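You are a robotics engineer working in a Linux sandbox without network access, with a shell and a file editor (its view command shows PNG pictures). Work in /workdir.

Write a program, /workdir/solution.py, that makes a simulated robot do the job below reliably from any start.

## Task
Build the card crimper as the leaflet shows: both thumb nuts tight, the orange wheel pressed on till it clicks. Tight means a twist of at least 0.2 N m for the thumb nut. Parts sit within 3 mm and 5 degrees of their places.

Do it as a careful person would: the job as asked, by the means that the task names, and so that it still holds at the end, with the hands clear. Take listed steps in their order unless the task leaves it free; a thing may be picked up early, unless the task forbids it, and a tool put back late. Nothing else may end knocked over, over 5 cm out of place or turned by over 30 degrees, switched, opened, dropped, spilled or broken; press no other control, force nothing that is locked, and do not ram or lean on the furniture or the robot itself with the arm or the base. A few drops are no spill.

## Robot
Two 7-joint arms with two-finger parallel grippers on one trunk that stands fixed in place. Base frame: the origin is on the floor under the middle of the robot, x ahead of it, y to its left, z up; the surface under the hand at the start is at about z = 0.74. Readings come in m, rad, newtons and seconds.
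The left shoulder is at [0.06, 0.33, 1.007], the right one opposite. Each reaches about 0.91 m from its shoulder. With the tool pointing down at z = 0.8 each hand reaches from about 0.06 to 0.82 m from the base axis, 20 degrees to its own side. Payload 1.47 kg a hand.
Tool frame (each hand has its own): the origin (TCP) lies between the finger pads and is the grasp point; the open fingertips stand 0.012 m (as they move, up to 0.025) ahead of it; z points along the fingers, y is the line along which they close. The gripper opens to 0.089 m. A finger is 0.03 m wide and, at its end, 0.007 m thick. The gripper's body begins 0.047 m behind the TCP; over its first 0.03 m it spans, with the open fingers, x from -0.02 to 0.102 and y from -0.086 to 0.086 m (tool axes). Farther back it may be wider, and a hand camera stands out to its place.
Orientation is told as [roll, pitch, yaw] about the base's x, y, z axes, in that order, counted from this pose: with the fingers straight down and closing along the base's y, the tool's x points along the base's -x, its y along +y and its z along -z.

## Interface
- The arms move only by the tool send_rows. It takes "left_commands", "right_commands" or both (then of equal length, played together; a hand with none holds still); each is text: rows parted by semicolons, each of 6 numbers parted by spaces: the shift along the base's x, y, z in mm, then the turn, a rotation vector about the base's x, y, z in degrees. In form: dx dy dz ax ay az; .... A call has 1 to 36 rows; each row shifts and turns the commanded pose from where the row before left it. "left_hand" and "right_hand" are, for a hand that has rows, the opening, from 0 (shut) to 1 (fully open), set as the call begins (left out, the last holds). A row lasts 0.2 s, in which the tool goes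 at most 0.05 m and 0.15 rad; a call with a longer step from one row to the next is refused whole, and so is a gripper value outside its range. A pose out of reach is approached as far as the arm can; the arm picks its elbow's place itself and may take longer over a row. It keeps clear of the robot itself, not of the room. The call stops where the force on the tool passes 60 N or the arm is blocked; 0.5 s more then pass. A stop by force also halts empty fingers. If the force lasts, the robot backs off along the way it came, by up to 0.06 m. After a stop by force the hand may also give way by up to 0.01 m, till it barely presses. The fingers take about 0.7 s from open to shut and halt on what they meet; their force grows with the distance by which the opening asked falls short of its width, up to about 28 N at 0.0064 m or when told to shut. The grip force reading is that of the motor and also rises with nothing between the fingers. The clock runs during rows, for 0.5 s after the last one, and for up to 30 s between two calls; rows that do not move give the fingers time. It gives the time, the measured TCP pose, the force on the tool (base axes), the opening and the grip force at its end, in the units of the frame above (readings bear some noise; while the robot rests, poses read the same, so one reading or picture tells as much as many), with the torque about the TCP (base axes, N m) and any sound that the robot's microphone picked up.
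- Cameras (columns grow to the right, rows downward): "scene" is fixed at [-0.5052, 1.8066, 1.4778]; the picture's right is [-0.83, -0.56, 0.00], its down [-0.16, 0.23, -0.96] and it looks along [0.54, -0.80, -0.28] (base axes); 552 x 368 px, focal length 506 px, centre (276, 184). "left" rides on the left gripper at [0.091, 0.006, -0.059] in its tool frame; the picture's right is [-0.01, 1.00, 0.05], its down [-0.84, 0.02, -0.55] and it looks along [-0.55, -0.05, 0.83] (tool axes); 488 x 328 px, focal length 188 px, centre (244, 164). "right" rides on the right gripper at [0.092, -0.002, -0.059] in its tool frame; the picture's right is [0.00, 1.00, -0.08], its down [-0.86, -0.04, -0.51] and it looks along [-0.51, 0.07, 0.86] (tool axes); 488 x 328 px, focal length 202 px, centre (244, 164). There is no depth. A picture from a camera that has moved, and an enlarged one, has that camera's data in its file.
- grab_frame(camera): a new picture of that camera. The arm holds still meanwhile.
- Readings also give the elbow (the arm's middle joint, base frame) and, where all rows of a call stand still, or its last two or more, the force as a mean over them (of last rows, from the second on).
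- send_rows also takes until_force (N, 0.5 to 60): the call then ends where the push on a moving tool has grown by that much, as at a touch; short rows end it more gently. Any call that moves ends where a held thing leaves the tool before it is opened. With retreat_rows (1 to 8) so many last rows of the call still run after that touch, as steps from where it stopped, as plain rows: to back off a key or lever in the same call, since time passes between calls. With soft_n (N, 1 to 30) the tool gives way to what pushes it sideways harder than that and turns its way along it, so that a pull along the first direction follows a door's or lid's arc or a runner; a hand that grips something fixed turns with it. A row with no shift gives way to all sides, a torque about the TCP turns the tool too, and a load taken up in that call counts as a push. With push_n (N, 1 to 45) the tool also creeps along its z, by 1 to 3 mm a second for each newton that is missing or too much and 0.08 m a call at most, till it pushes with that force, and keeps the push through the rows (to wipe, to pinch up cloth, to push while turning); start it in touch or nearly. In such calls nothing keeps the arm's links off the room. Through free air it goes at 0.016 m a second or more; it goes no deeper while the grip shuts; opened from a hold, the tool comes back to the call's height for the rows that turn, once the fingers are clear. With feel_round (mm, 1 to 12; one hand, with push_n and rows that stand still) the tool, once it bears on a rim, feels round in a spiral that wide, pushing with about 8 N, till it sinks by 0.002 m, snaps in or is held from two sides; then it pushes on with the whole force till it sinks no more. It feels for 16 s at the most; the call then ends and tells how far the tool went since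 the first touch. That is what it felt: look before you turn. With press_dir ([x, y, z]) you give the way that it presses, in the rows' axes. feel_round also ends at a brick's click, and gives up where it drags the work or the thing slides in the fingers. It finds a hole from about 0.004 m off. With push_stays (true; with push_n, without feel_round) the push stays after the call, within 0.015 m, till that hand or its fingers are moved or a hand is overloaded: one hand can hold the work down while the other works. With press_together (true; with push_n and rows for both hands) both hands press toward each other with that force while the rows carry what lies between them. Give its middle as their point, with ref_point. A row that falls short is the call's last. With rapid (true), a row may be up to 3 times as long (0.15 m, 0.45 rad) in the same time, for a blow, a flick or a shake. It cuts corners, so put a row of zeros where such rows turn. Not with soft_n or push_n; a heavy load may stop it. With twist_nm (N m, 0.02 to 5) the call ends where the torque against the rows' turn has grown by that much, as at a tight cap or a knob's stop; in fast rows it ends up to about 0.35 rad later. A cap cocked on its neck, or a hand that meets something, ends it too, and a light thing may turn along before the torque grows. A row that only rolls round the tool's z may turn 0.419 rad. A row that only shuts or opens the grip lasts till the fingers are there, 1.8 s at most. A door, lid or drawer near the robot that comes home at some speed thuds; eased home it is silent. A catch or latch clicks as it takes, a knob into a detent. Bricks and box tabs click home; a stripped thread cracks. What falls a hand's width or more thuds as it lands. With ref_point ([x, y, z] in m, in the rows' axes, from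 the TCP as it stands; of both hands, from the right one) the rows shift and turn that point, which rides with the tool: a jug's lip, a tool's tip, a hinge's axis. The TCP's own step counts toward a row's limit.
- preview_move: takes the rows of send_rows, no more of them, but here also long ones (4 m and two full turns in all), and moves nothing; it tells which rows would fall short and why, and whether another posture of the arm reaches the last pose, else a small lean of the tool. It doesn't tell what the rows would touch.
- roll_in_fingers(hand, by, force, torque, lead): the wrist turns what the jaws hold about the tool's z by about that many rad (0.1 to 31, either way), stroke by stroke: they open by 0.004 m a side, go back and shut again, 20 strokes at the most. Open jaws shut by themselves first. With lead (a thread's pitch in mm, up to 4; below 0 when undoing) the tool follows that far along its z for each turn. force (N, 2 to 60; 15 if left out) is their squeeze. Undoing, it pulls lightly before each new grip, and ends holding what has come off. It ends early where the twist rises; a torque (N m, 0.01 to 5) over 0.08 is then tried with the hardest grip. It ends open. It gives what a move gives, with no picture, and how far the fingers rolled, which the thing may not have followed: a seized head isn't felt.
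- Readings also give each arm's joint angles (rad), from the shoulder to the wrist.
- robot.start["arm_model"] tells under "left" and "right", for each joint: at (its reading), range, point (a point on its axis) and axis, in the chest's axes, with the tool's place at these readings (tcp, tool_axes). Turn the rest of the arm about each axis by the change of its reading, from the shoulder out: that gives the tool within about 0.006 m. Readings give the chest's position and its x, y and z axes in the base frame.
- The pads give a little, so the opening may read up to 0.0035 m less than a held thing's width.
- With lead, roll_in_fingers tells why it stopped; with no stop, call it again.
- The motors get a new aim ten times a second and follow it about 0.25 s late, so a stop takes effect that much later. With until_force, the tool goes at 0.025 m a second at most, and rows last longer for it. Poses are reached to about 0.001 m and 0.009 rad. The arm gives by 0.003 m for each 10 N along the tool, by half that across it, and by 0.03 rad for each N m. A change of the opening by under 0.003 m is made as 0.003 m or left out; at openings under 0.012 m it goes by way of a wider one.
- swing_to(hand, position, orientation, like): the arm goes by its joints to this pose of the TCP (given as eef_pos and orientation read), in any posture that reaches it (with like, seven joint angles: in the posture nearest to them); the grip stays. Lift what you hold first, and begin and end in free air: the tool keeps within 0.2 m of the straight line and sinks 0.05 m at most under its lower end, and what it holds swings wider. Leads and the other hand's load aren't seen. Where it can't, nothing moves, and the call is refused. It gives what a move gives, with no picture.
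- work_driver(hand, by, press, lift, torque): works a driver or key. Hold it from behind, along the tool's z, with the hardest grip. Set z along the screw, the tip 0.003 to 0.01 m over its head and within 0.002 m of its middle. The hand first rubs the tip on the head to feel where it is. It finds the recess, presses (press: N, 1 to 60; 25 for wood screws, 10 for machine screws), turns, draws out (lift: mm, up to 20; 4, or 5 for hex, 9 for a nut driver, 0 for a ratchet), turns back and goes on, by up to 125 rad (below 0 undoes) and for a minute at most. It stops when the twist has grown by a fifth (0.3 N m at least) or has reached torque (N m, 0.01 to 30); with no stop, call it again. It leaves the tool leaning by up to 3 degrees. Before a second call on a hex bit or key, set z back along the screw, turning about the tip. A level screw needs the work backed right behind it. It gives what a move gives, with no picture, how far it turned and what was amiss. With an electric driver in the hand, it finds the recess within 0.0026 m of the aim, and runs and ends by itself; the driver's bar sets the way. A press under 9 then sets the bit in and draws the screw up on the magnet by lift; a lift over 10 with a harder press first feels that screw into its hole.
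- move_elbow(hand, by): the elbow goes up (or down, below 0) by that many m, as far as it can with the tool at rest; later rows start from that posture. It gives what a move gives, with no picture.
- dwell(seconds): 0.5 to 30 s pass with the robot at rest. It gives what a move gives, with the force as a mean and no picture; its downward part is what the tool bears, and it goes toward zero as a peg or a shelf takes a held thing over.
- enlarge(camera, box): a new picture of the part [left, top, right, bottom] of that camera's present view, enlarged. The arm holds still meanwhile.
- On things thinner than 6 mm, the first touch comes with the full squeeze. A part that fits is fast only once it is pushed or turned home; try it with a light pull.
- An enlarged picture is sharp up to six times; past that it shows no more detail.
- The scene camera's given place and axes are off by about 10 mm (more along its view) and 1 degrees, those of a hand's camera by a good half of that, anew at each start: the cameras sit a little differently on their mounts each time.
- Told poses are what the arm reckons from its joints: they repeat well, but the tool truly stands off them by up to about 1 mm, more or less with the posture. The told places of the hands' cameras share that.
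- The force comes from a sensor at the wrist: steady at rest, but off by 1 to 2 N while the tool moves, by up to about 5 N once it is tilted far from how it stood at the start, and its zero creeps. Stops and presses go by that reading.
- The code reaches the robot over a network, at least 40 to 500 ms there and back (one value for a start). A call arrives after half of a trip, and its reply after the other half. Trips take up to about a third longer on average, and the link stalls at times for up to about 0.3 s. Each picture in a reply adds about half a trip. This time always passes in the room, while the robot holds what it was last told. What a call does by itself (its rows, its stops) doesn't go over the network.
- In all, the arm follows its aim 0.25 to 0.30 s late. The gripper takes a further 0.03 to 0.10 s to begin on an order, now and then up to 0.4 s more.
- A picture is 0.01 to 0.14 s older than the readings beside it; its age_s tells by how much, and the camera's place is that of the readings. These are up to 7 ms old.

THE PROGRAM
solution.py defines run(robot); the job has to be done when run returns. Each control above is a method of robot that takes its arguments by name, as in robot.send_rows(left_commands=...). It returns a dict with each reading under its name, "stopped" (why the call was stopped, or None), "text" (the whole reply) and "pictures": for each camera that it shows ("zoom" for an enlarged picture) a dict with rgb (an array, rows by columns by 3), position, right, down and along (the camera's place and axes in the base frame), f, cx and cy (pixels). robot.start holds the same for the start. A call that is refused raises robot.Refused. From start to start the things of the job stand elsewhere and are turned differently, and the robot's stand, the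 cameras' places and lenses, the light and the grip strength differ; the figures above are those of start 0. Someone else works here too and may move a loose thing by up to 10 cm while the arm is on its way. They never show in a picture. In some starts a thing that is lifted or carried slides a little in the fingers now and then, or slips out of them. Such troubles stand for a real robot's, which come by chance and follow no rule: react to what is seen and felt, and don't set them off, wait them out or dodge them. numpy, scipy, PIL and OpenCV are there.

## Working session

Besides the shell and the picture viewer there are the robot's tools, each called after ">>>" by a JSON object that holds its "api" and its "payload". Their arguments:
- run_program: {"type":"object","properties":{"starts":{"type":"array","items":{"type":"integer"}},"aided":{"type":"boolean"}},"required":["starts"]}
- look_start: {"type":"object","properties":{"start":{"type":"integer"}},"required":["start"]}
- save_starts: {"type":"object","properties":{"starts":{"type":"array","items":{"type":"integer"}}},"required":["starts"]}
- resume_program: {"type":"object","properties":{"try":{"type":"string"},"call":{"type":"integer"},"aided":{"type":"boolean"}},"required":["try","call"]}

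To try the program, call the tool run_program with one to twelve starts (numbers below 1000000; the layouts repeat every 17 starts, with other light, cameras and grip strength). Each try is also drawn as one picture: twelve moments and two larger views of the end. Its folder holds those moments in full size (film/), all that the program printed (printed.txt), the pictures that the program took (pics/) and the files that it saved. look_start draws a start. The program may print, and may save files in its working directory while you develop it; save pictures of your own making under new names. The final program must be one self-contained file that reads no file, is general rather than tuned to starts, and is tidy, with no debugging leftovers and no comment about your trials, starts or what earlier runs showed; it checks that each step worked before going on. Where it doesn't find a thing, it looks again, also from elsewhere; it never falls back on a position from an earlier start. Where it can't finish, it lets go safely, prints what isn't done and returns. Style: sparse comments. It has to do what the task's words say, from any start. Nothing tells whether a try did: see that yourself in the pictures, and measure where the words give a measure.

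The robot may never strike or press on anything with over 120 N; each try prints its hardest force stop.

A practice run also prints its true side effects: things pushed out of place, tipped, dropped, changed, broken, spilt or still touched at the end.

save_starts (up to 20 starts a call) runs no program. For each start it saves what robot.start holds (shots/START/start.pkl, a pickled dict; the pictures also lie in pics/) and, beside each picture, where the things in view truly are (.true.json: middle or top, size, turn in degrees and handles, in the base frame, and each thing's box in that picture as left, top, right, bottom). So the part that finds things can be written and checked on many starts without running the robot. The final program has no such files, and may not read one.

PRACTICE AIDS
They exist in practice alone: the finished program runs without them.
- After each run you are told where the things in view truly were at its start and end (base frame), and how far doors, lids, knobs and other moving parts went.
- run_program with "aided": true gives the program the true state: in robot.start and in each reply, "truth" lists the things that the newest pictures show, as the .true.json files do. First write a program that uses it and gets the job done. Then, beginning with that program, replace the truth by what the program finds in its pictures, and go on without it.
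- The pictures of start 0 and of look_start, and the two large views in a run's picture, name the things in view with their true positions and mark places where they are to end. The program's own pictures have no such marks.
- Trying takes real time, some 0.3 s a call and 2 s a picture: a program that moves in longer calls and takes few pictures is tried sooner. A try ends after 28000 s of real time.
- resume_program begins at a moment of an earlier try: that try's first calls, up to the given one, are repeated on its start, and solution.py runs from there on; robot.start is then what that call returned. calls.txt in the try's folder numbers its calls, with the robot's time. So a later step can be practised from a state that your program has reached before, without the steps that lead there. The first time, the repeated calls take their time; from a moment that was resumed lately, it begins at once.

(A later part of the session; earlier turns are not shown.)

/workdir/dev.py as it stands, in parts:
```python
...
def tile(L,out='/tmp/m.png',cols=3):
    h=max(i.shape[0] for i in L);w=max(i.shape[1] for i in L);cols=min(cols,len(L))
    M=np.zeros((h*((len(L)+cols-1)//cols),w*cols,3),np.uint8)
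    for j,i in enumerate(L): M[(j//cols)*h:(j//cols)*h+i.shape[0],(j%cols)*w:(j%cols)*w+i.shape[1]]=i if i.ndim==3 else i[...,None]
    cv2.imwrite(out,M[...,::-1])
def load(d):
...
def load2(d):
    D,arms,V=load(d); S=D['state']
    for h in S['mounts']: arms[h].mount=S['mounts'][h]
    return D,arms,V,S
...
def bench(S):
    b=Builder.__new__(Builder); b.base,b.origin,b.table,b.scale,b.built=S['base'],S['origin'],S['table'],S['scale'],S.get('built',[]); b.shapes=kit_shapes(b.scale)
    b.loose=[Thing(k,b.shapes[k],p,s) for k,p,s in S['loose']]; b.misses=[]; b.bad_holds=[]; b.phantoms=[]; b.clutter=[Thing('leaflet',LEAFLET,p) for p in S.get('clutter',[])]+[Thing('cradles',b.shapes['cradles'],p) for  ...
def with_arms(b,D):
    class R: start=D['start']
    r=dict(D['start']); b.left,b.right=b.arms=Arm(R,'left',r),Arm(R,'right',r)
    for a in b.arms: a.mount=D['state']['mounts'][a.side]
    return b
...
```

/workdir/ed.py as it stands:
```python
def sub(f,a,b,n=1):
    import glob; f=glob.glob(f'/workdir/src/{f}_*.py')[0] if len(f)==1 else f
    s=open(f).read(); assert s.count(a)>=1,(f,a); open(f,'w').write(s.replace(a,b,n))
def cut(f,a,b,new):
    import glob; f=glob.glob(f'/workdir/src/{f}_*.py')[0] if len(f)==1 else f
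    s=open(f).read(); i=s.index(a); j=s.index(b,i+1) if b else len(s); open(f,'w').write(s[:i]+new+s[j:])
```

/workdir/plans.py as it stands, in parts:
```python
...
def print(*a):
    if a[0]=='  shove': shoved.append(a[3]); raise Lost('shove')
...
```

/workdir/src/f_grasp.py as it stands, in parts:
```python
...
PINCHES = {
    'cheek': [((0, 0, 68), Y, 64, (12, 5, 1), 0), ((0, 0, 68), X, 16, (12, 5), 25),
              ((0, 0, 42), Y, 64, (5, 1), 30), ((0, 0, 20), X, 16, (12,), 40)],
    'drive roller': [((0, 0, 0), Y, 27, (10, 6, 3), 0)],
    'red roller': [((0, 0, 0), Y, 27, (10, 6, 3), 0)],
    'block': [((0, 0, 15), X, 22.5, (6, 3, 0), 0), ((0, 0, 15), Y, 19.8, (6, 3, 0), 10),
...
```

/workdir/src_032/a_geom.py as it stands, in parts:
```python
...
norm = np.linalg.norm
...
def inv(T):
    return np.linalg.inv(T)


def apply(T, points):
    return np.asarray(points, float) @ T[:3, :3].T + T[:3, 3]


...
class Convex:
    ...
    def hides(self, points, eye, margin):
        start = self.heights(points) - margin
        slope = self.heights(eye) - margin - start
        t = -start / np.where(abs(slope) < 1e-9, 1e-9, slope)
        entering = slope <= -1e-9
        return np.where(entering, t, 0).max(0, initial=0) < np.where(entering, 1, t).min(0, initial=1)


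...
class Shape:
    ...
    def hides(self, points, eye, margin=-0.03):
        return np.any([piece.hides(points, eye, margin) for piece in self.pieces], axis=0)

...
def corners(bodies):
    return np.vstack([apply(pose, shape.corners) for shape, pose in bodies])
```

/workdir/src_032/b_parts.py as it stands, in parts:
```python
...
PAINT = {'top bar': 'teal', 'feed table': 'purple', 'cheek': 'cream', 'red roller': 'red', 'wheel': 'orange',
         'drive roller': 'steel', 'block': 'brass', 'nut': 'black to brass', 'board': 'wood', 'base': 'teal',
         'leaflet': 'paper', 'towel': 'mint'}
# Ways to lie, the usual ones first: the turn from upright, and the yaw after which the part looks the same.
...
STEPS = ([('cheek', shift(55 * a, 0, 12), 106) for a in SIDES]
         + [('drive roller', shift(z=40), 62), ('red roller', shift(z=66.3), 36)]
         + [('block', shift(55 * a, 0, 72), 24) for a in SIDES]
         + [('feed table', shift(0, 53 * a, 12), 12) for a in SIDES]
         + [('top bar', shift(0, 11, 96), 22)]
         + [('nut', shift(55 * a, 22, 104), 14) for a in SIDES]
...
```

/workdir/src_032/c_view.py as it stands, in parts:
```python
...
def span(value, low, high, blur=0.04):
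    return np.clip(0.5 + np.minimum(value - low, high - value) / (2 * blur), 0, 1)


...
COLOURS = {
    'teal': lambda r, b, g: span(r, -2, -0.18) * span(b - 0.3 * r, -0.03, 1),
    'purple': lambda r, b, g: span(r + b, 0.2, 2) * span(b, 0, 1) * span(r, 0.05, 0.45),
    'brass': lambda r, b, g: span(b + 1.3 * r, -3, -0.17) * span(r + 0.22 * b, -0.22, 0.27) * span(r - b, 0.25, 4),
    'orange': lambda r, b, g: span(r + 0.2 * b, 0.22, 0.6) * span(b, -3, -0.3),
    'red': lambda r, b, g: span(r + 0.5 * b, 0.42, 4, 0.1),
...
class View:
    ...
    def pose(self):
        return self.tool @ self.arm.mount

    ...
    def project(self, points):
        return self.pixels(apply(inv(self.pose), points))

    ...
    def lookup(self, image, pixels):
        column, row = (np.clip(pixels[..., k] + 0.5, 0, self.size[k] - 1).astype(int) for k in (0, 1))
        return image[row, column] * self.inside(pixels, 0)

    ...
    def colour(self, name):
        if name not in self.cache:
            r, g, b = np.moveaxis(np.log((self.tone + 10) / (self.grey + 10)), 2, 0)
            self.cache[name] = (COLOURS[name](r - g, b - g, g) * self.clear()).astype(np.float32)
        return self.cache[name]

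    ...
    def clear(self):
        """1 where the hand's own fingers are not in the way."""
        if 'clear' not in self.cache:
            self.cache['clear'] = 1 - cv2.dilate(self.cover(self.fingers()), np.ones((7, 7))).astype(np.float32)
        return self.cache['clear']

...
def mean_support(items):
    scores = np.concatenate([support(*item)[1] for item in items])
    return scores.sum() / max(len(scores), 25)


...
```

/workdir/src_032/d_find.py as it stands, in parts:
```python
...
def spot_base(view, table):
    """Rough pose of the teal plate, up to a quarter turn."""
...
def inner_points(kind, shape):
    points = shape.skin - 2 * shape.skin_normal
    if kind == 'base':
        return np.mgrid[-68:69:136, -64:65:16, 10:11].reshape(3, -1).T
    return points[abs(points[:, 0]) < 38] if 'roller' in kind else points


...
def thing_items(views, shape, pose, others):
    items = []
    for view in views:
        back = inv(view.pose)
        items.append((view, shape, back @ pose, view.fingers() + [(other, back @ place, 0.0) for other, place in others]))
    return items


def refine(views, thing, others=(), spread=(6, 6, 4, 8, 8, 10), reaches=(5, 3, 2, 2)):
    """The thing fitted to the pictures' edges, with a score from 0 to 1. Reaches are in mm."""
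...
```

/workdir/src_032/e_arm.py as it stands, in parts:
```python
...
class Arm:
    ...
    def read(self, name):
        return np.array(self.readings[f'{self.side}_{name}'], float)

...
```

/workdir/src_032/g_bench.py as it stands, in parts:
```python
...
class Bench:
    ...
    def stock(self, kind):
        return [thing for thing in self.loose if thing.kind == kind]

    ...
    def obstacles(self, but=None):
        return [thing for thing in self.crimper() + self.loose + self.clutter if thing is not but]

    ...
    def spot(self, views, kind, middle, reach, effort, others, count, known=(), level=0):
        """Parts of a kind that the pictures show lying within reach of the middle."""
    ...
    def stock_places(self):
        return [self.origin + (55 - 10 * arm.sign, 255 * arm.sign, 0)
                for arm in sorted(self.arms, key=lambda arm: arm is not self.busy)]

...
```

View /workdir/runs/034_start264/film.png

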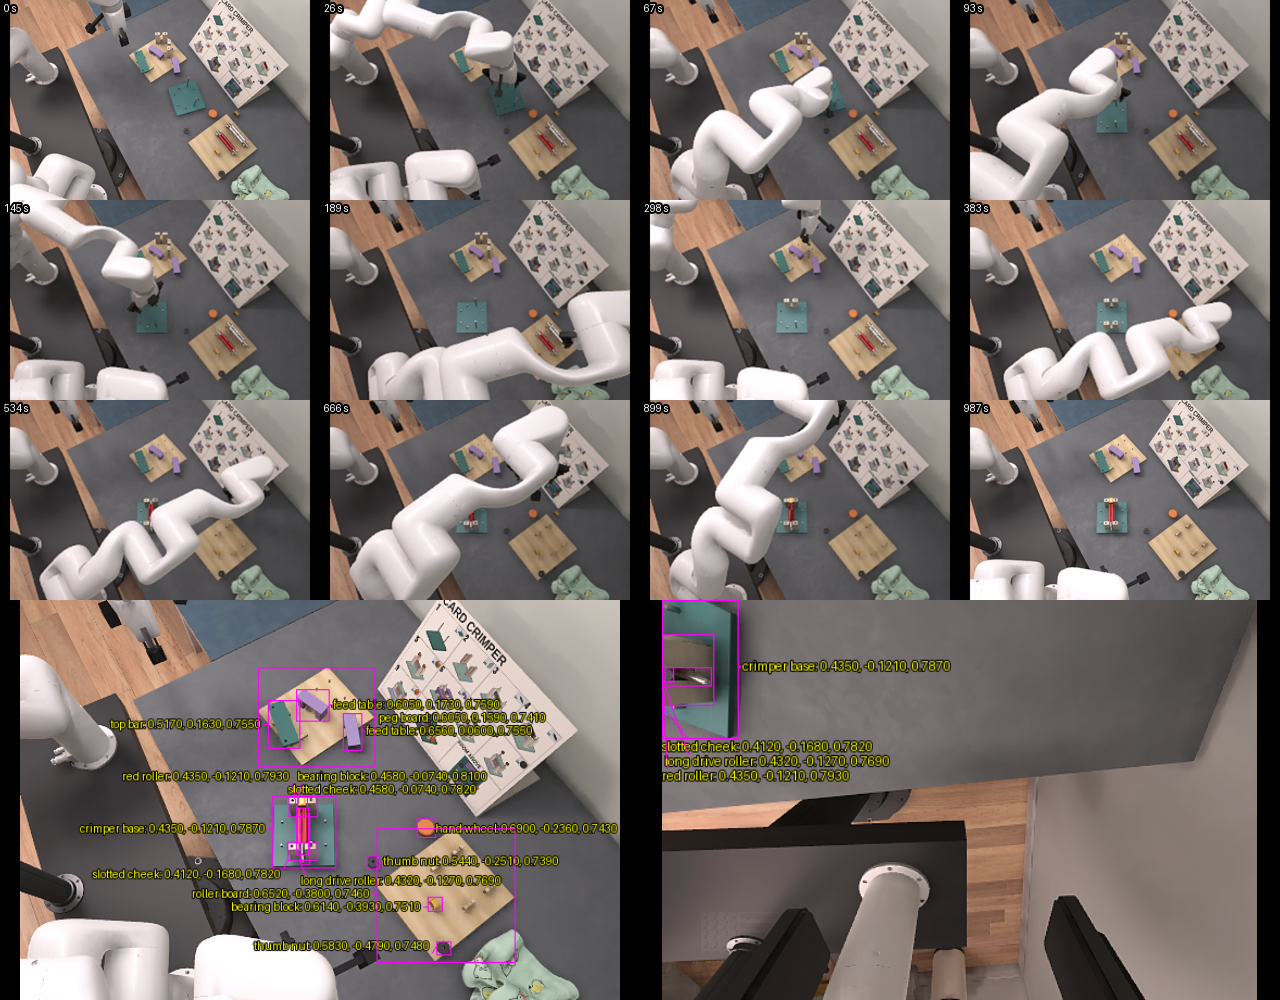

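```bash
cd /workdir && export OMP_NUM_THREADS=1 OPENBLAS_NUM_THREADS=1 && sed -n 150,250p src/d_find.py; cat src/c_view.py; python - <<'E'
import json,glob,numpy as np
F=sorted(glob.glob(f'/workdir/runs/034_start264/pics/*_zoom.json'))
print(' '.join(f"{i}:{(np.array(j['position'])*1000).round().astype(int)}f{j['f']:.0f}" for i,f in enumerate(F) for j in [json.load(open(f))] if j['position'][1]<-0.25 and j['position'][2]<1.05))
E
```

```text
            showing = [view for view in views if view.inside(view.project(near + pose[:3, 3]), -20).any()]
            scores = match(showing, shape, pose, near, step) * paint[likely & (tiles == tile)]
            for _ in range(2):
                best = scores.argmax()
                found.append((scores[best], shift(*near[best]) @ pose))
                scores = scores * (norm(near - near[best], axis=1) > 0.7 * shape.radius)
    chosen = []
    for _, pose in sorted(found, key=lambda entry: -entry[0]):
        if sum(norm(apply(pose, shape.middle) - apply(other, shape.middle)) < 0.7 * shape.radius for other in chosen) < 10:
            chosen.append(pose)
            if len(chosen) == count:
                break
    return [sharpened(views, shape, pose) for pose in chosen]


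def sharpened(views, shape, pose):
    """The best of the poses that lie between a guess and its neighbours on the grid of the search."""
    step, middle = search_step(shape) / 3, apply(pose, shape.middle)
    views = [view for view in views if view.inside(view.project(middle), -20)]
    spots = middle + step * np.mgrid[-3:4, -3:4, -1:2].reshape(3, -1).T
    fits = []
    for yaw in np.degrees(2 * step / shape.radius) * np.array([0, -1, 1]):
        turned = turn(yaw * Z) @ shift(*-middle) @ pose
        scores = match(views, shape, turned, spots, 1.5 * step)
        fits.append((scores.max(), shift(*spots[scores.argmax()]) @ turned))
    return max(fits, key=lambda fit: fit[0])[1]


def search_step(shape):
    return 1.5 + shape.radius / 20


def rest_poses(kind, shape, table, scale, effort):
    """Poses in which a part may lie over the origin; with more effort, odder ones."""
    usual, odd = RESTS[kind]
    rests = [(turn(vector), period) for vector, period in usual + odd * (effort > 0)]
    if effort > 1:
        rests += [(turn(24 * axis) @ rest, 360) for rest, period in rests for axis in (X, Y, -X, -Y)[:1 + period // 100]]
    stride = np.degrees(2 * search_step(shape) / shape.radius)
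    poses = []
    for (rest, period), height in itertools.product(rests, PERCHES.get(kind, (0, 9))):
        pose = rest @ shift(*-shape.middle)
        pose = shift(z=table + height * scale - apply(pose, shape.corners)[:, 2].min()) @ pose
        poses += [turn(yaw * Z) @ pose for yaw in np.linspace(0, period, int(period / stride) + 1, endpoint=False)]
    return poses


def thing_items(views, shape, pose, others):
    items = []
    for view in views:
        back = inv(view.pose)
        items.append((view, shape, back @ pose, view.fingers() + [(other, back @ place, 0.0) for other, place in others]))
    return items


def refine(views, thing, others=(), spread=(6, 6, 4, 8, 8, 10), reaches=(5, 3, 2, 2)):
    """The thing fitted to the pictures' edges, with a score from 0 to 1. Reaches are in mm."""
    views = [view for view in views if view.inside(view.project(thing.middle), -10)]
    if not views:
        return Thing(thing.kind, *thing)
    others = [other for other in others if norm(other.middle - thing.middle) < other.shape.radius + thing.shape.radius + 40]
    centred, offset = thing.pose @ shift(*thing.shape.middle), shift(*-thing.shape.middle)
    zoom = max(1.0, np.mean([view.f / norm(view.pose[:3, 3] - thing.middle) for view in views]))
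    reaches = [reach * zoom for reach in reaches] + [reach for reach in (5, 3, 2) if reach < reaches[-1] * zoom]
    x = fit_edges(lambda x: thing_items(views, thing.shape, nudged(centred, x) @ offset, others), spread, reaches)
    pose = nudged(centred, x) @ offset
    inner = apply(pose, inner_points(thing.kind, thing.shape))
    paint = []
    for view in views:
        pixels = view.project(inner)
        shown = view.lookup(view.clear(), pixels) > 0
        for shape, place in others:
            shown &= ~shape.hides(apply(inv(place), inner), apply(inv(place), view.pose[:3, 3]))
        paint.extend(view.lookup(view.colour(PAINT[thing.kind]), pixels[shown]))
    score = mean_support(thing_items(views, thing.shape, pose, others)) * np.sum(paint) / (len(paint) + 0.1 * len(inner))
    in_frame = max(view.inside(view.project(inner)).mean() for view in views)
    return Thing(thing.kind, thing.shape, pose, score * min(1.0, in_frame / 0.75))


def levelled(views, thing, others):
    """The thing set flat on its nearest face, if the pictures allow it."""
    axes = np.vstack([thing.pose[:3, :3].T, -thing.pose[:3, :3].T])
    up = axes[axes[:, 2].argmax()]
    centred = nudged(thing.pose @ shift(*thing.shape.middle), np.r_[0, 0, 0, unit(np.cross(up, Z)) * angle(up, Z)])
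    flat = Thing(thing.kind, thing.shape, centred @ shift(*-thing.shape.middle))
    flat = refine(views, flat, others, (6, 6, 4, 0, 0, 10), (2, 2))
    return flat if flat.score > thing.score - 0.03 else thing


def detect(views, kind, shape, poses, others, count):
    """Up to so many parts of a kind that lie near some of these poses, the surest first."""
    fits = [refine(views, Thing(kind, shape, pose), others) for pose in poses]
    found = []
    for thing in sorted(fits, key=lambda thing: -thing.score):
        inner = apply(thing.pose, inner_points(kind, shape))
        overlap = sum(np.mean(other.distance(apply(inv(pose), inner)) < 0) for other, pose in found + list(others))
        if len(found) < count and overlap < 0.06:
            found.append(levelled(views, thing, list(others) + found))
    return found


# ---------------------------------------------------------------- pictures

def span(value, low, high, blur=0.04):
    return np.clip(0.5 + np.minimum(value - low, high - value) / (2 * blur), 0, 1)


# Membership from r = log(red / green), b = log(blue / green) and g = log(green), all relative to the table's grey.
COLOURS = {
    'teal': lambda r, b, g: span(r, -2, -0.18) * span(b - 0.3 * r, -0.03, 1),
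    'purple': lambda r, b, g: span(r + b, 0.2, 2) * span(b, 0, 1) * span(r, 0.05, 0.45),
    'brass': lambda r, b, g: span(b + 1.3 * r, -3, -0.17) * span(r + 0.22 * b, -0.22, 0.27) * span(r - b, 0.25, 4),
    'orange': lambda r, b, g: span(r + 0.2 * b, 0.22, 0.6) * span(b, -3, -0.3),
    'red': lambda r, b, g: span(r + 0.5 * b, 0.42, 4, 0.1),
    'black': lambda r, b, g: span(r, -0.07, 0.17) * span(b, -0.2, 0.12) * span(g, -3, 0.05, 0.25),
    'steel': lambda r, b, g: span(r - b, -0.12, 0.27) * span(r, -0.09, 0.16),
    'cream': lambda r, b, g: span(r - b, 0.1, 0.58) * span(r, 0, 0.27),
    'paper': lambda r, b, g: span(r - b, -0.12, 0.28) * span(r, -0.07, 0.14) * span(g, 0.25, 3, 0.1),
    'mint': lambda r, b, g: span(r, -0.26, -0.045, 0.02) * span(b, -0.3, -0.035, 0.02),
    'wood': lambda r, b, g: span(r - b, 0.27, 0.7) * span(r, 0.07, 0.3),
    'bronze': lambda r, b, g: span(r, 0, 0.3) * span(b, -0.7, 0) * span(g, -3, -0.3, 0.1),
    'black to brass': lambda *tone: np.max([COLOURS[name](*tone) for name in ('black', 'bronze', 'brass')], axis=0),
}
BEARINGS = 12


class View:
    """A picture of a hand's camera, with the tool's pose at that moment."""

    def __init__(self, picture, arm):
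        self.arm, self.gap = arm, arm.gap
        self.tool = arm.offset @ camera_pose(picture) @ inv(arm.told_mount)
        self.rgb = np.asarray(picture['rgb'], np.uint8)
        self.f, self.centre = picture['f'], np.array([picture['cx'], picture['cy']]) - 0.5
        self.size = np.array(self.rgb.shape[1::-1])
        self.tone = cv2.GaussianBlur(self.rgb.astype(np.float32), (0, 0), 0.7)
        self.cache = {}
        self.grey = self.table_grey(arm.hues)

    @property
    def pose(self):
        return self.tool @ self.arm.mount

    def pixels(self, local):
        return local[..., :2] / np.maximum(local[..., 2:], 1.0) * self.f + self.centre

    def project(self, points):
        return self.pixels(apply(inv(self.pose), points))

    def inside(self, pixels, margin=2):
        x, y = pixels[..., 0], pixels[..., 1]
        return (np.minimum(x, y) >= margin) & (x <= self.size[0] - 1 - margin) & (y <= self.size[1] - 1 - margin)

    def lookup(self, image, pixels):
        column, row = (np.clip(pixels[..., k] + 0.5, 0, self.size[k] - 1).astype(int) for k in (0, 1))
        return image[row, column] * self.inside(pixels, 0)

    def cast(self, pixels, height):
        """Where the rays of these pixels meet a level plane."""
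        pose = self.pose
        pixels = np.atleast_2d(pixels)
        rays = np.c_[(pixels - self.centre) / self.f, np.ones(len(pixels))] @ pose[:3, :3].T
        return pose[:3, 3] + rays * (height - pose[2, 3]) / np.minimum(rays[:, 2:], -1e-3)

    def table_grey(self, known):
        """The table's colour: its hue from the camera's first pictures, which show much of it, its brightness from this."""
        tones = self.tone[::3, ::3][self.clear()[::3, ::3] > 0] + 10
        tones = tones[abs(tones[:, 1] - 125) < 70]
        hues, hue = np.log(tones / tones[:, 1:2]), np.zeros(3)
        if len(known) < 9:
            for width in (0.2, 0.08, 0.05):
                hue = np.median(np.vstack([hue, hues[abs(hues - hue).max(1) < width]]), axis=0)
            known.append(hue)
        hue = np.median(known, axis=0)
        return np.median(np.r_[tones[abs(hues - hue).max(1) < 0.05, 1], [105] * 1000]) * np.exp(hue) - 10

    def colour(self, name):
        if name not in self.cache:
            r, g, b = np.moveaxis(np.log((self.tone + 10) / (self.grey + 10)), 2, 0)
            self.cache[name] = (COLOURS[name](r - g, b - g, g) * self.clear()).astype(np.float32)
        return self.cache[name]

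    def fingers(self):
        return [(FINGER, inv(self.arm.mount) @ pose, 1.0) for pose in finger_poses(self.gap)]

    def cover(self, screens):
        mask = np.zeros(self.rgb.shape[:2], np.uint8)
        for shape, local, *_ in screens:
            for piece in shape.pieces:
                points = apply(local, piece.points)
                if points[:, 2].min() > 2:
                    cv2.fillConvexPoly(mask, cv2.convexHull(np.round(self.pixels(points)).astype(np.int32)), 1)
        return mask

    def clear(self):
        """1 where the hand's own fingers are not in the way."""
        if 'clear' not in self.cache:
            self.cache['clear'] = 1 - cv2.dilate(self.cover(self.fingers()), np.ones((7, 7))).astype(np.float32)
        return self.cache['clear']

    def edge_maps(self, shrink):
        """For each bearing, a shrunken and blurred map of the edges that face that way."""
        if shrink not in self.cache:
            tone = np.log(cv2.resize(self.tone, None, fx=1 / shrink, fy=1 / shrink, interpolation=cv2.INTER_AREA) + 25)
            gx, gy = (cv2.Sobel(tone, -1, *order, scale=1 / 8) for order in ((1, 0), (0, 1)))
            double = ((gx + 1j * gy) ** 2).sum(2)
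            strength = np.sqrt(abs(double))
            crest = strength / (cv2.dilate(strength, np.ones((3, 3))) + 1e-6)
            weight = np.clip((strength - 0.012) / 0.05, 0, 1) * crest ** 2
            cone = -0.1 * norm(np.mgrid[-2:3, -2:3], axis=0) ** 2
            facing = [np.cos(np.angle(double) - 2 * np.pi * k / BEARINGS).clip(0) ** 2 for k in range(BEARINGS)]
            self.cache[shrink] = np.uint8([255 * ndimage.grey_dilation(weight * f, structure=cone) for f in facing])
        return self.cache[shrink]

    def steps(self, pixels, normals, reach):
        """Strength of the picture's edges across each point, at every half pixel within reach."""
        offsets = np.arange(-2 * reach - 2, 2 * reach + 3) / 2
        line = pixels[:, None] + offsets[:, None] * normals[:, None]
        side = (normals[:, ::-1] * [1, -1])[:, None]
        tones = sum(sample(self.tone, line + k * side) for k in (-1.5, 0, 1.5)) / 3
        return offsets[1:-1], norm(tones[:, 2:] - tones[:, :-2], axis=2) / (tones.mean((1, 2))[:, None] + 25)

    def nearest_edges(self, pixels, normals, reach):
        offsets, strength = self.steps(pixels, normals, int(np.ceil(reach)))
        before, here, after = strength[:, :-2], strength[:, 1:-1], strength[:, 2:]
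        peak = here * ((here >= before) & (here > after))
        best = (np.sqrt(peak) * np.exp(-(offsets[1:-1] / reach) ** 2)).argmax(1)
        rows = np.arange(len(best))
        a, b, c = before[rows, best], here[rows, best], after[rows, best]
        fine = np.clip(0.25 * (c - a) / np.maximum(2 * b - a - c, 1e-6), -0.25, 0.25)
        return offsets[1:-1][best] + fine, np.clip((peak[rows, best] - 0.015) / 0.05, 0, 1)


def camera_pose(picture):
    T = shift(*np.array(picture['position']) * 1000)
    T[:3, :3] = Rotation.from_matrix(np.c_[picture['right'], picture['down'], picture['along']]).as_matrix()
    return T


def sample(image, pixels):
    grid = np.clip(pixels, -5, 9999).astype(np.float32)
    return cv2.remap(image, grid, None, cv2.INTER_LINEAR, borderMode=cv2.BORDER_REPLICATE)


def outline(view, shape, local, screens):
    """Visible edge points of a shape; its pose and those of the screens are in the camera's frame."""
    index = shape.edges_seen(inv(local)[:3, 3])
    points = apply(local, shape.edge[index])
    pixels = view.pixels(points)
    along = view.pixels(points + 0.1 * shape.tangent[index] @ local[:3, :3].T) - pixels
    keep = view.inside(pixels, 3) & (points[:, 2] > 15) & (norm(along, axis=1) * points[:, 2] > 0.02 * view.f)
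    for other, pose, margin in screens:
        back = inv(pose)
        keep[keep] = ~other.hides(apply(back, points[keep]), back[:3, 3], margin)
    return index[keep], pixels[keep], unit(along[keep])[:, ::-1] * [1, -1]


def support(view, shape, local, screens):
    """For each visible edge point of the shape: its index, and how well an edge of the picture bears it out."""
    index, pixels, normals = outline(view, shape, local, screens)
    if not len(index):
        return index, np.zeros(0)
    miss, weight = view.nearest_edges(pixels, normals, 2)
    slack = max(0.9, 0.35 * view.f / norm(apply(local, shape.middle)))
    return index, weight * np.exp(-0.5 * (miss / slack) ** 2)


def mean_support(items):
    scores = np.concatenate([support(*item)[1] for item in items])
    return scores.sum() / max(len(scores), 25)


def fit_edges(scene, spread, reaches, start=None):
    """Finds the x for which scene(x), a list of (view, shape, local pose, screens), lies on the pictures' edges."""
    spread = np.asarray(spread, float)
    x = np.zeros(len(spread)) if start is None else np.array(start, float)
    free = np.flatnonzero(spread > 0)
    for reach in reaches:
        items = scene(x)
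        varied = [scene(x + 1e-3 * np.eye(len(x))[k]) for k in free]
        slopes, misses, weights = [], [], []
        for i, (view, shape, local, screens) in enumerate(items):
            index, pixels, normals = outline(view, shape, local, screens)
            if len(index):
                miss, weight = view.nearest_edges(pixels, normals, reach)
                moved = [view.pixels(apply(v[i][2], v[i][1].edge[index])) for v in varied]
                slopes.append(((np.array(moved) - pixels) * normals).sum(2).T / 1e-3)
                misses.append(miss)
                weights.append(weight)
        if not slopes:
            break
        J, miss, weight = np.vstack(slopes), np.concatenate(misses), np.concatenate(weights)
        prior = (1.0 + 0.5 * reach) ** 2 / spread[free] ** 2
        step = np.zeros(len(free))
        for width in np.array([0.8, 0.5, 0.35, 0.25]) * max(reach, 2.0):
            w = weight / (1 + ((miss - J @ step) / width) ** 2) ** 2
            step = np.linalg.solve(J.T @ (J * w[:, None]) + np.diag(prior), J.T @ (w * miss) - prior * x[free])
        x[free] += step
    return x


47:[ 636 -324  965]f338 48:[ 795 -285  964]f334 49:[ 741 -460  875]f313 54:[ 575 -325  964]f368 55:[ 733 -286  964]f364 56:[ 680 -468  876]f363 61:[ 518 -340  962]f742 62:[ 676 -302  963]f742 71:[ 519 -341  964]f742 72:[ 676 -302  963]f742 113:[ 828 -284  894]f553 124:[ 519 -341  964]f742 125:[ 676 -301  963]f742 150:[ 518 -341  963]f742 151:[ 676 -303  963]f742
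```

```bash
cd /workdir && export OMP_NUM_THREADS=1 OPENBLAS_NUM_THREADS=1 && cat > q7.py <<'E'
exec(open('/workdir/dev.py').read())
F=sorted(glob.glob(f'/workdir/runs/034_start264/pics/*_zoom.png'))
L=[cv2.imread(F[i])[...,::-1] for i in (71,72,111,112)]
F=sorted(glob.glob(f'/workdir/runs/034_start263/pics/*_zoom.json'))
print(' '.join(f"{i}:{(np.array(j['position'])*1000).round().astype(int)}f{j['f']:.0f}" for i,f in enumerate(F) for j in [json.load(open(f))] if 58<i<125 and j['position'][2]<1.05))
tile(L,cols=2)
E
python q7.py
```

```text
59:[555 -49 912]f230 60:[555 -49 912]f287 61:[ 594 -165  972]f727 62:[ 751 -138  972]f727 63:[ 728 -103  842]f542 64:[ 583 -119  898]f542 65:[509 -39 972]f727 66:[666 -10 972]f727 67:[ 565 -167  885]f542 74:[ 653 -423  972]f727 75:[ 789 -390  975]f727 76:[ 695 -602  839]f542 77:[ 696 -602  909]f542 84:[516  62 972]f727 85:[673  91 973]f727 86:[476  64 814]f542 87:[434 204 894]f542 88:[ 653 -423  972]f727 89:[ 788 -390  975]f727 90:[ 695 -602  843]f542 91:[ 695 -601  913]f542 98:[ 653 -422  972]f727 99:[ 789 -390  974]f727 100:[ 696 -601  841]f542 101:[ 696 -601  911]f542 108:[366 163 972]f847 109:[516 122 972]f847 110:[566 280 839]f632 111:[436 113 894]f632 112:[367  72 972]f847 113:[519  32 973]f847 114:[504  44 874]f632 115:[ 552 -150  939]f632 116:[ 552 -150  939]f351 117:[ 555 -152  939]f353 118:[ 555 -152  939]f632 119:[ 652 -423  973]f727 120:[ 790 -390  974]f727 121:[ 695 -601  841]f542 122:[ 696 -600  911]f542
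```

View /tmp/m.png

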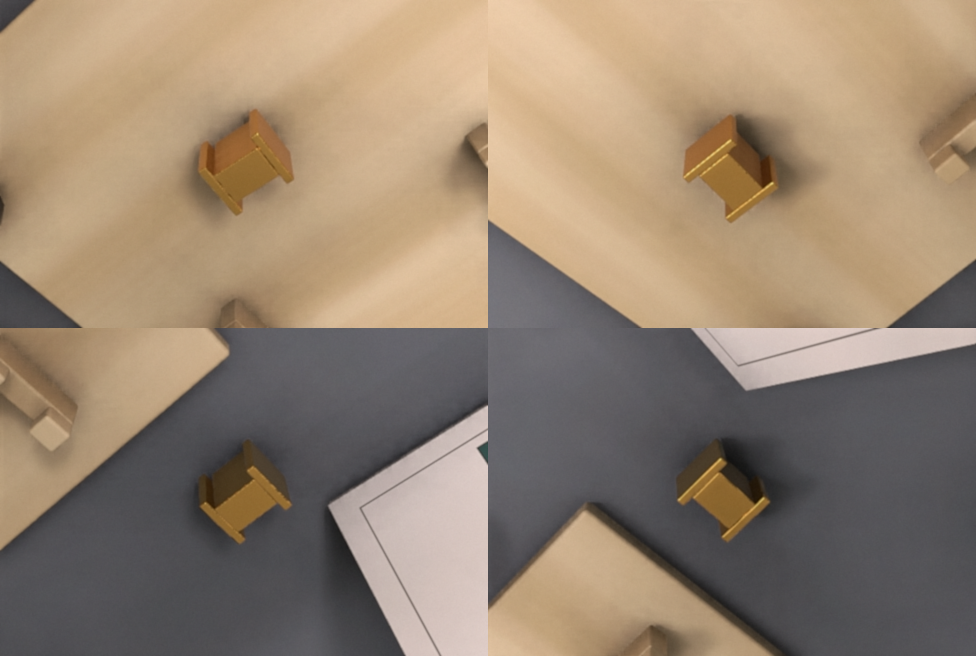

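```bash
cd /workdir && export OMP_NUM_THREADS=1 OPENBLAS_NUM_THREADS=1 && cat > q7.py <<'E'
exec(open('/workdir/dev.py').read())
F=sorted(glob.glob(f'/workdir/runs/034_start264/pics/*_zoom.png'))
im=lambda i:cv2.GaussianBlur(cv2.imread(F[i])[...,::-1].astype(np.float32),(0,0),1)
grey=im(111)[280,250]; print(grey)
for i,(x,y) in ((71,(235,140)),(71,(275,145)),(71,(250,175)),(72,(220,140)),(72,(245,180)),(111,(250,180)),(71,(150,100)),(71,(300,90))):
    r,g,b=np.log((im(i)[y,x]+10)/(grey+10)); r-=g;b-=g; print(im(i)[y,x],np.array([r,b,g]),round(r+0.22*b,2),round(b+1.3*r,2),{k:round(float(COLOURS[k](r,b,g)),1) for k in('brass','orange','wood')})
F=sorted(glob.glob(f'/workdir/runs/034_start263/pics/*_zoom.png'))
tile([cv2.imread(F[i])[...,::-1] for i in (74,75,76,77)],cols=2)
E
python q7.py
```

```text
[77.7  77.62 80.7 ]
[148.94  97.86  50.69] [ 0.39 -0.61  0.21] 0.25 -0.11 {'brass': 0.0, 'orange': 1.0, 'wood': 0.0}
[155.75 106.37  66.15] [ 0.35 -0.46  0.28] 0.25 0.0 {'brass': 0.0, 'orange': 1.0, 'wood': 0.0}
[143.06 104.67  48.97] [ 0.29 -0.7   0.27] 0.13 -0.33 {'brass': 1.0, 'orange': 0.0, 'wood': 0.0}
[150.44  99.14  52.82] [ 0.38 -0.59  0.22] 0.26 -0.09 {'brass': 0.0, 'orange': 1.0, 'wood': 0.0}
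[152.21 110.59  52.04] [ 0.3  -0.7   0.32] 0.14 -0.31 {'brass': 1.0, 'orange': 0.0, 'wood': 0.0}
[143.3  105.08  48.33] [ 0.29 -0.71  0.27] 0.13 -0.34 {'brass': 1.0, 'orange': 0.0, 'wood': 0.0}
[192.21 163.09 126.11] [ 0.15 -0.27  0.68] 0.09 -0.07 {'brass': 0.0, 'orange': 0.0, 'wood': 1.0}
[191.15 161.01 124.89] [ 0.16 -0.27  0.67] 0.1 -0.06 {'brass': 0.0, 'orange': 0.0, 'wood': 1.0}
```

View /tmp/m.png

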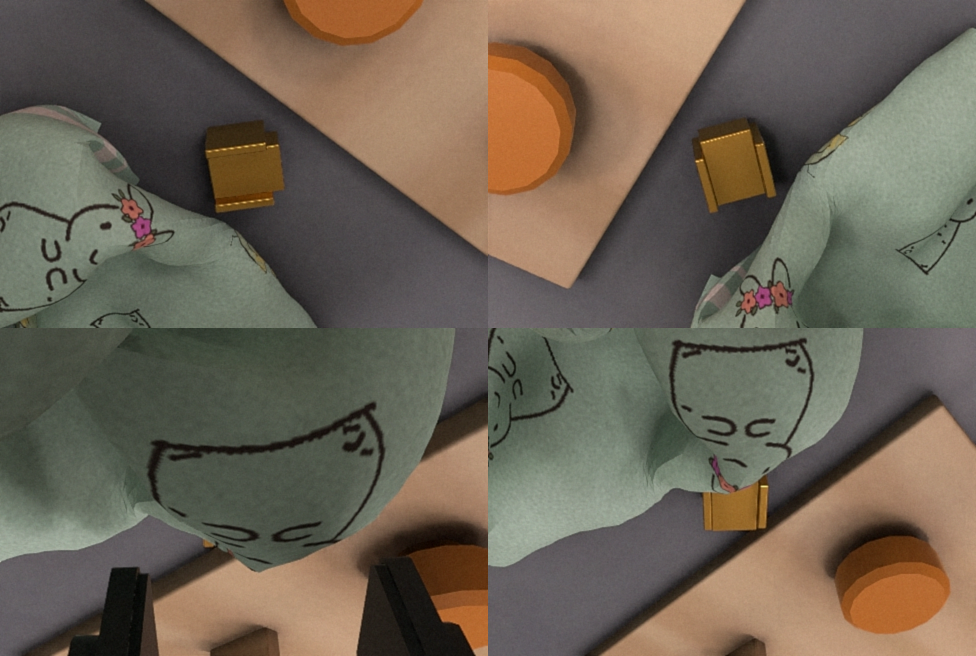

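```bash
cd /workdir && export OMP_NUM_THREADS=1 OPENBLAS_NUM_THREADS=1 && mkdir -p /workdir/cache && cat > q8.py <<'E'
# caches the inspect views of every step with the fitted pose and the colours on the part
exec(open('/workdir/dev.py').read())
import builtins
runs=sorted({os.path.basename(os.path.dirname(f)) for f in glob.glob('/workdir/runs/0[2-9][0-9]_*/log.pkl') if int(f.split('/')[3][:3])>=24})
for run in runs[int(sys.argv[1])::2]:
    if os.path.exists(f'/workdir/cache/{run}.pkl'): continue
    try: D,arms,V=load(run)
    except Exception as e: builtins.print(run,e); continue
    out=[]
    for n,S in D['states'].items():
        if len(S['built'])>=12: continue
        b=bench(S); kind=STEPS[len(b.built)][0]; vs=[v for v in V if v.n>n and v.tag=='inspect'][:2]
        if len(vs)<2 or vs[0].n>n+12 or not b.stock(kind): continue
        t=min(b.stock(kind),key=lambda t:norm(vs[0].project(t.middle)-vs[0].size/2)); others=b.obstacles(t)
        t=refine(vs,t,others); others=[o for o in others if norm(o.middle-t.middle)<o.shape.radius+t.shape.radius+40]
        sup=mean_support(thing_items(vs,t.shape,t.pose,others)); inner=apply(t.pose,inner_points(kind,t.shape)); T=[]
        for v in vs:
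            px=v.project(inner); ok=v.lookup(v.clear(),px)>0
            for sh,pl in others: ok&=~sh.hides(apply(inv(pl),inner),apply(inv(pl),v.pose[:3,3]))
            px=(px[ok]+0.5).astype(int); c=np.log((v.tone[px[:,1],px[:,0]]+10)/(v.grey+10)); T.append(np.c_[c[:,0]-c[:,1],c[:,2]-c[:,1],c[:,1]])
        out.append(dict(n=n,kind=kind,sup=sup,score=t.score,tones=np.vstack(T).astype(np.float32),pose=t.pose,h=corners([t])[:,2].min()-b.table))
    pickle.dump(out,open(f'/workdir/cache/{run}.pkl','wb')); del D,V
E
cat > q9.py <<'E'
exec(open('/workdir/dev.py').read())
R=[dict(e,run=f[15:-4]) for f in sorted(glob.glob('/workdir/cache/*.pkl')) for e in pickle.load(open(f,'rb'))]
for kind in PINCHES:
    E=[e for e in R if e['kind']==kind and e['sup']>0.45]
    p=np.array([COLOURS[PAINT[kind]](*e['tones'].T).mean() for e in E]); s=np.array([e['sup'] for e in E])
    print(kind,len(E),'paint',np.sort(p)[:5],np.median(p).round(2),'support',np.sort(s)[:4],np.median(s).round(2),'product',np.sort(p*s)[:5],[E[i]['run'][-3:] for i in np.argsort(p*s)[:3]])
E
(timeout 560 python q8.py 0 & timeout 560 python q8.py 1; wait) 2>&1 | tail -5; ls cache | wc -l; python q9.py
```

```text
64
cheek 108 paint [0.98 1.   1.   1.   1.  ] 1.0 support [0.64 0.66 0.69 0.76] 0.83 product [0.64 0.66 0.69 0.76 0.76] ['209', '209', '226']
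drive roller 52 paint [0.9  0.91 0.91 0.91 0.92] 0.96 support [0.72 0.72 0.72 0.73] 0.78 product [0.68 0.7  0.71 0.71 0.71] ['230', '221', '234']
red roller 51 paint [0.99 0.99 0.99 1.   1.  ] 1.0 support [0.81 0.81 0.82 0.82] 0.85 product [0.81 0.81 0.82 0.82 0.83] ['256', '260', '236']
block 100 paint [0.62 0.65 0.66 0.67 0.69] 0.97 support [0.47 0.66 0.67 0.7 ] 0.83 product [0.45 0.46 0.5  0.51 0.52] ['260', '229', '226']
feed table 99 paint [0.89 0.94 0.94 0.94 0.95] 0.99 support [0.49 0.53 0.7  0.72] 0.81 product [0.44 0.52 0.68 0.71 0.72] ['204', '221', '252']
top bar 48 paint [0.8  0.91 0.91 0.93 0.93] 0.96 support [0.77 0.8  0.82 0.83] 0.89 product [0.65 0.7  0.78 0.79 0.79] ['235', '252', '205']
nut 93 paint [0.93 0.94 0.95 0.96 0.97] 0.99 support [0.79 0.8  0.81 0.82] 0.91 product [0.79 0.8  0.8  0.81 0.82] ['249', '207', '236']
wheel 27 paint [1. 1. 1. 1. 1.] 1.0 support [0.74 0.75 0.75 0.76] 0.8 product [0.74 0.75 0.75 0.76 0.76] ['233', '231', '256']
```

```bash
cd /workdir && export OMP_NUM_THREADS=1 OPENBLAS_NUM_THREADS=1 && cat > q10.py <<'E'
exec(open('/workdir/dev.py').read())
R=[dict(e,run=f[15:-4]) for f in sorted(glob.glob('/workdir/cache/*.pkl')) for e in pickle.load(open(f,'rb'))]
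L=[]
for kind in PINCHES:
    E=[e for e in R if e['kind']==kind and e['sup']>0.6]; T=np.vstack([e['tones'] for e in E])
    lo=np.percentile(T,0.5,axis=0)-0.2; hi=np.percentile(T,99.5,axis=0)+0.2; k=330/(hi-lo)[:2].max()
    bb,rr=np.mgrid[:330,:330]/k; m=COLOURS[PAINT[kind]](rr+lo[0],bb+lo[1],np.full(rr.shape,np.median(T[:,2])))
    im=np.zeros((330,330,3),np.uint8); im[...,2]=130*m
    H=np.histogram2d((T[:,1]-lo[1])*k,(T[:,0]-lo[0])*k,bins=(np.arange(331),)*2)[0]; im[...,1]=np.clip(80*np.log1p(H),0,255)
    for e in E: cv2.circle(im,tuple(int(v) for v in (np.median(e['tones'],0)-lo)[:2]*k),1,(255,0,0),-1)
    cv2.putText(im,f'{kind} r{lo[0]:.2f} b{lo[1]:.2f} +{330/k:.2f}',(3,322),0,0.45,(255,255,255)); im[0]=im[:,0]=200; L.append(im)
tile(L,cols=4)
E
python q10.py
```

```text
(no output)
```

View /tmp/m.png

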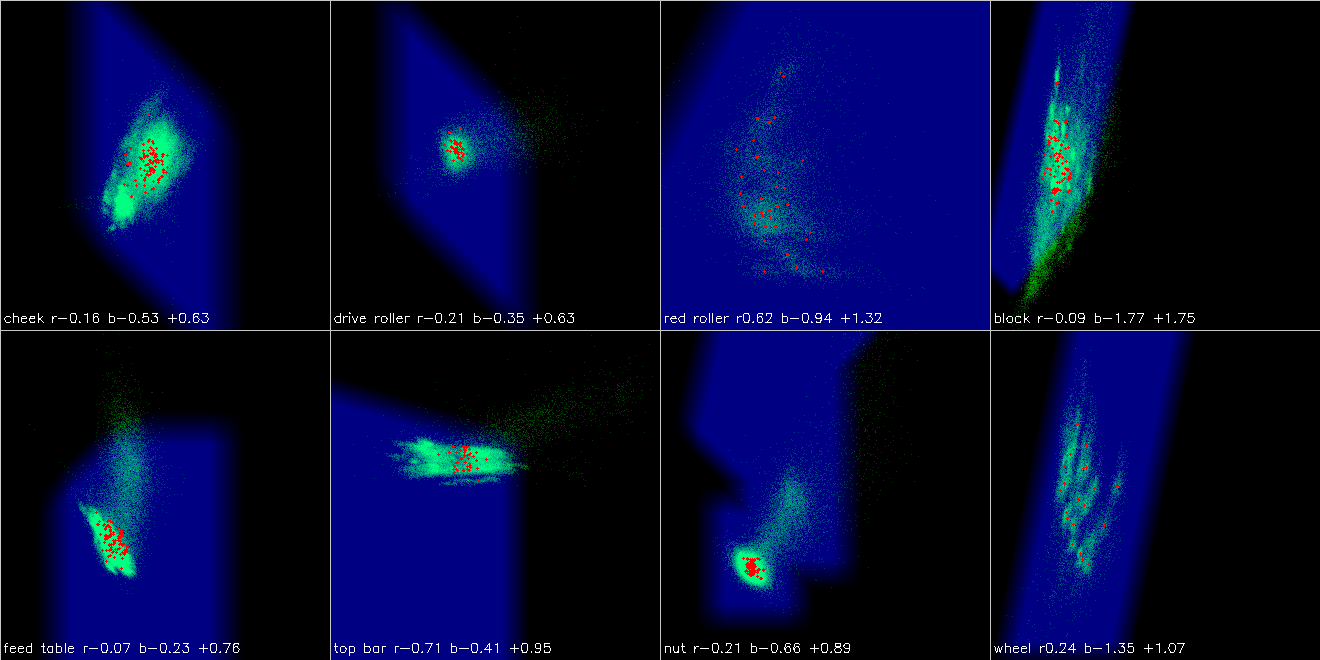

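```bash
cd /workdir && export OMP_NUM_THREADS=1 OPENBLAS_NUM_THREADS=1 && cat det.py; cat > q11.py <<'E'
exec(open('/workdir/dev.py').read())
R=[dict(e,run=f[15:-4]) for f in sorted(glob.glob('/workdir/cache/*.pkl')) for e in pickle.load(open(f,'rb'))]
E=[e for e in R if e['kind']=='block' and e['sup']>0.6]; W=[e for e in R if e['kind']=='wheel' and e['sup']>0.6]
B=COLOURS['brass']
cop=lambda r,b,g: span(r,0.25,0.6)*span(r+0.22*b,0,0.31)*span(r-b,0.62,4)
dark=lambda r,b,g: span(r,0.05,0.35)*span(r-b,0.25,1)*span(g,-3,-0.35,0.1)
for name,fs in dict(old=[B],cop=[B,cop],both=[B,cop,dark],dark=[B,dark]).items():
    for on in (0,1):
        p=np.array([np.max([f(*e['tones'].T) for f in fs],0).mean() for e in E if (e['h']>5)==on]); print(name,on,np.sort(p)[:6],np.median(p))
    print('  wheel',np.sort([np.max([f(*e['tones'].T) for f in fs],0).mean() for e in W])[-4:])
E
python q11.py
```

```text
exec(open('/workdir/dev.py').read())
import builtins
out=[]
def print(*a):
    if a[0]=='   spot': out.append(a[1][:2]+':'+','.join(x[:4][1:] for x in a[3:]))
for r in (ALL+sys.argv[2:])[int(sys.argv[1])::2]:
    D,arms,V,S=load2(r); views=[v for v in V if v.tag=='survey'][:12]; S=D['states'][min(D['states'])] if D.get('states') else S
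    b=with_arms(bench(S),D); b.loose=[]; b.built=[]; out.clear(); t0=time.time()
    b.views_round=lambda p:[v for v in views if v.arm.side==('left' if p[1]>b.origin[1] else 'right')]
    b.survey()
    builtins.print(r[-3:],'L',[(round(float(t.score),2),(t.pose[:2,3]-b.origin[:2]).round().tolist()) for t in b.clutter],' '.join(out),round(time.time()-t0),flush=True)
old 0 [0.69 0.69 0.73 0.77 0.77 0.78] 0.9172193
old 1 [0.62 0.65 0.66 0.67 0.7  0.74] 0.9688854
  wheel [0.29 0.37 0.37 0.54]
cop 0 [0.75 0.77 0.78 0.79 0.82 0.82] 0.91920066
cop 1 [0.83 0.87 0.88 0.89 0.91 0.93] 0.98595715
  wheel [0.8  0.84 0.86 0.94]
both 0 [0.86 0.88 0.91 0.95 0.96 0.97] 0.9928304
both 1 [0.92 0.93 0.94 0.96 0.96 0.96] 0.9944474
  wheel [0.8  0.84 0.86 0.94]
dark 0 [0.86 0.87 0.91 0.95 0.95 0.96] 0.9907933
dark 1 [0.66 0.68 0.68 0.72 0.75 0.78] 0.9840985
  wheel [0.29 0.37 0.37 0.54]
```

```bash
cd /workdir && export OMP_NUM_THREADS=1 OPENBLAS_NUM_THREADS=1 && python - <<'E'
exec(open('/workdir/ed.py').read())
sub('c',"""    'bronze': lambda r, b, g: span(r, 0, 0.3) * span(b, -0.7, 0) * span(g, -3, -0.3, 0.1),
    'black to brass': lambda *tone: np.max([COLOURS[name](*tone) for name in ('black', 'bronze', 'brass')], axis=0),
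""","""    'bronze': lambda r, b, g: span(r, 0.03, 0.35) * span(r - b, 0.22, 1) * span(g, -3, -0.33, 0.1),
    'copper': lambda r, b, g: span(r, 0.25, 0.52) * span(r + 0.22 * b, 0, 0.31) * span(r - b, 0.62, 4),
""")
sub('c',"span(r, -2, -0.18)","span(r, -2, -0.14)")
sub('c',"""    def colour(self, name):
        if name not in self.cache:
            r, g, b = np.moveaxis(np.log((self.tone + 10) / (self.grey + 10)), 2, 0)
            self.cache[name] = (COLOURS[name](r - g, b - g, g) * self.clear()).astype(np.float32)
        return self.cache[name]
""","""    def colour(self, names):
        if names not in self.cache:
            r, g, b = np.moveaxis(np.log((self.tone + 10) / (self.grey + 10)), 2, 0)
            shares = [COLOURS[name](r - g, b - g, g) for name in names.split()]
            self.cache[names] = np.float32(np.max(shares, axis=0) * self.clear())
        return self.cache[names]
""")
sub('b',"""'block': 'brass', 'nut': 'black to brass', 'board': 'wood', 'base': 'teal',
         'leaflet'""","""'block': 'brass bronze copper', 'nut': 'black bronze brass', 'board': 'wood',
         'base': 'teal', 'leaflet'""")
E
cat > det2.py <<'E'
exec(open('/workdir/dev.py').read())
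import builtins
out=[]
def print(*a):
    if a[0]=='   spot': out.append(','.join(x[2:4] for x in a[3:]))
runs=sorted(f[15:-4] for f in glob.glob('/workdir/cache/*.pkl') if f[15:18] in('024','028','029','032'))
for r in runs[int(sys.argv[1])::2]:
    D,arms,V,S=load2(r); views=[v for v in V if v.tag=='survey'][:12]; S=D['states'][min(D['states'])]
    b=with_arms(bench(S),D); b.loose=[t for t in b.loose if t.kind not in('block','nut','board')]; out.clear(); t0=time.time()
    p=min(b.stock_places(),key=lambda p:p[1]); vs=[v for v in views if v.arm.side=='right']
    for paint in('brass','brass bronze copper'):
        PAINT['block']=paint; b.spot(vs,'block',p,240,0,b.obstacles(),2)
    o=[v for v in V if v.tag=='over'][0]; B=spot_base(o,740)
    builtins.print(r[-3:],' > '.join(out),None if B is None else round(norm((B[:3,3]-b.origin)[:2])),end=' | ',flush=True); del D,V
E
(timeout 570 python det2.py 0 >/tmp/a.txt & timeout 570 python det2.py 1 > /tmp/b.txt; wait) 2>&1 | tail -3; cat /tmp/a.txt /tmp/b.txt
```

```text
204 77,74 > 81,79 3 | 206 79,75 > 81,78 5 | 208 85,83 > 86,84 3 | 210 68,68 > 82,81 4 | 212 76,71 > 77,76 4 | 214 69,69 > 77,76 7 | 218 82,79 > 82,81 5 | 221 75,76 > 80,79 2 | 223 66,59 > 77,72 2 | 226 73,65 > 82,77 6 | 228 82,74 > 83,76 2 | 230 79,74 > 82,79 9 | 223 66,61 > 77,73 3 | 227 64,63 > 76,74 4 | 232 65,60 > 68,61 5 | 234 74,58 > 79,65 5 | 236 74,71 > 75,72 2 | 246 74,72 > 77,75 3 | 249 82,78 > 83,79 6 | 251 74,67 > 80,76 7 | 253 61,49 > 76,77 3 | 256 76,73 > 83,80 4 | 205 81,75 > 84,79 3 | 207 79,57 > 82,57 1 | 209 70,63 > 83,78 5 | 211 61,59 > 75,65 5 | 213 74,65 > 82,75 8 | 215 74,66 > 75,66 6 | 219 71,70 > 75,75 3 | 222 83,79 > 84,82 3 | 224 81,78 > 84,78 2 | 227 63,64 > 76,75 3 | 229 69,52 > 70,55 4 | 221 79,71 > 83,75 2 | 225 82,79 > 86,83,30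 2 | 231 74,55 > 77,64 5 | 233 64,37 > 74,52 2 | 235 77,76 > 83,81 3 | 241 78,68 > 83,68 1 | 248 77,73 > 82,81 7 | 250 75,51 > 82,60 2 | 252 71,51 > 76,62 7 | 254 80,78 > 83,81 8 | 260 67,58 > 83,78 5 | 
```

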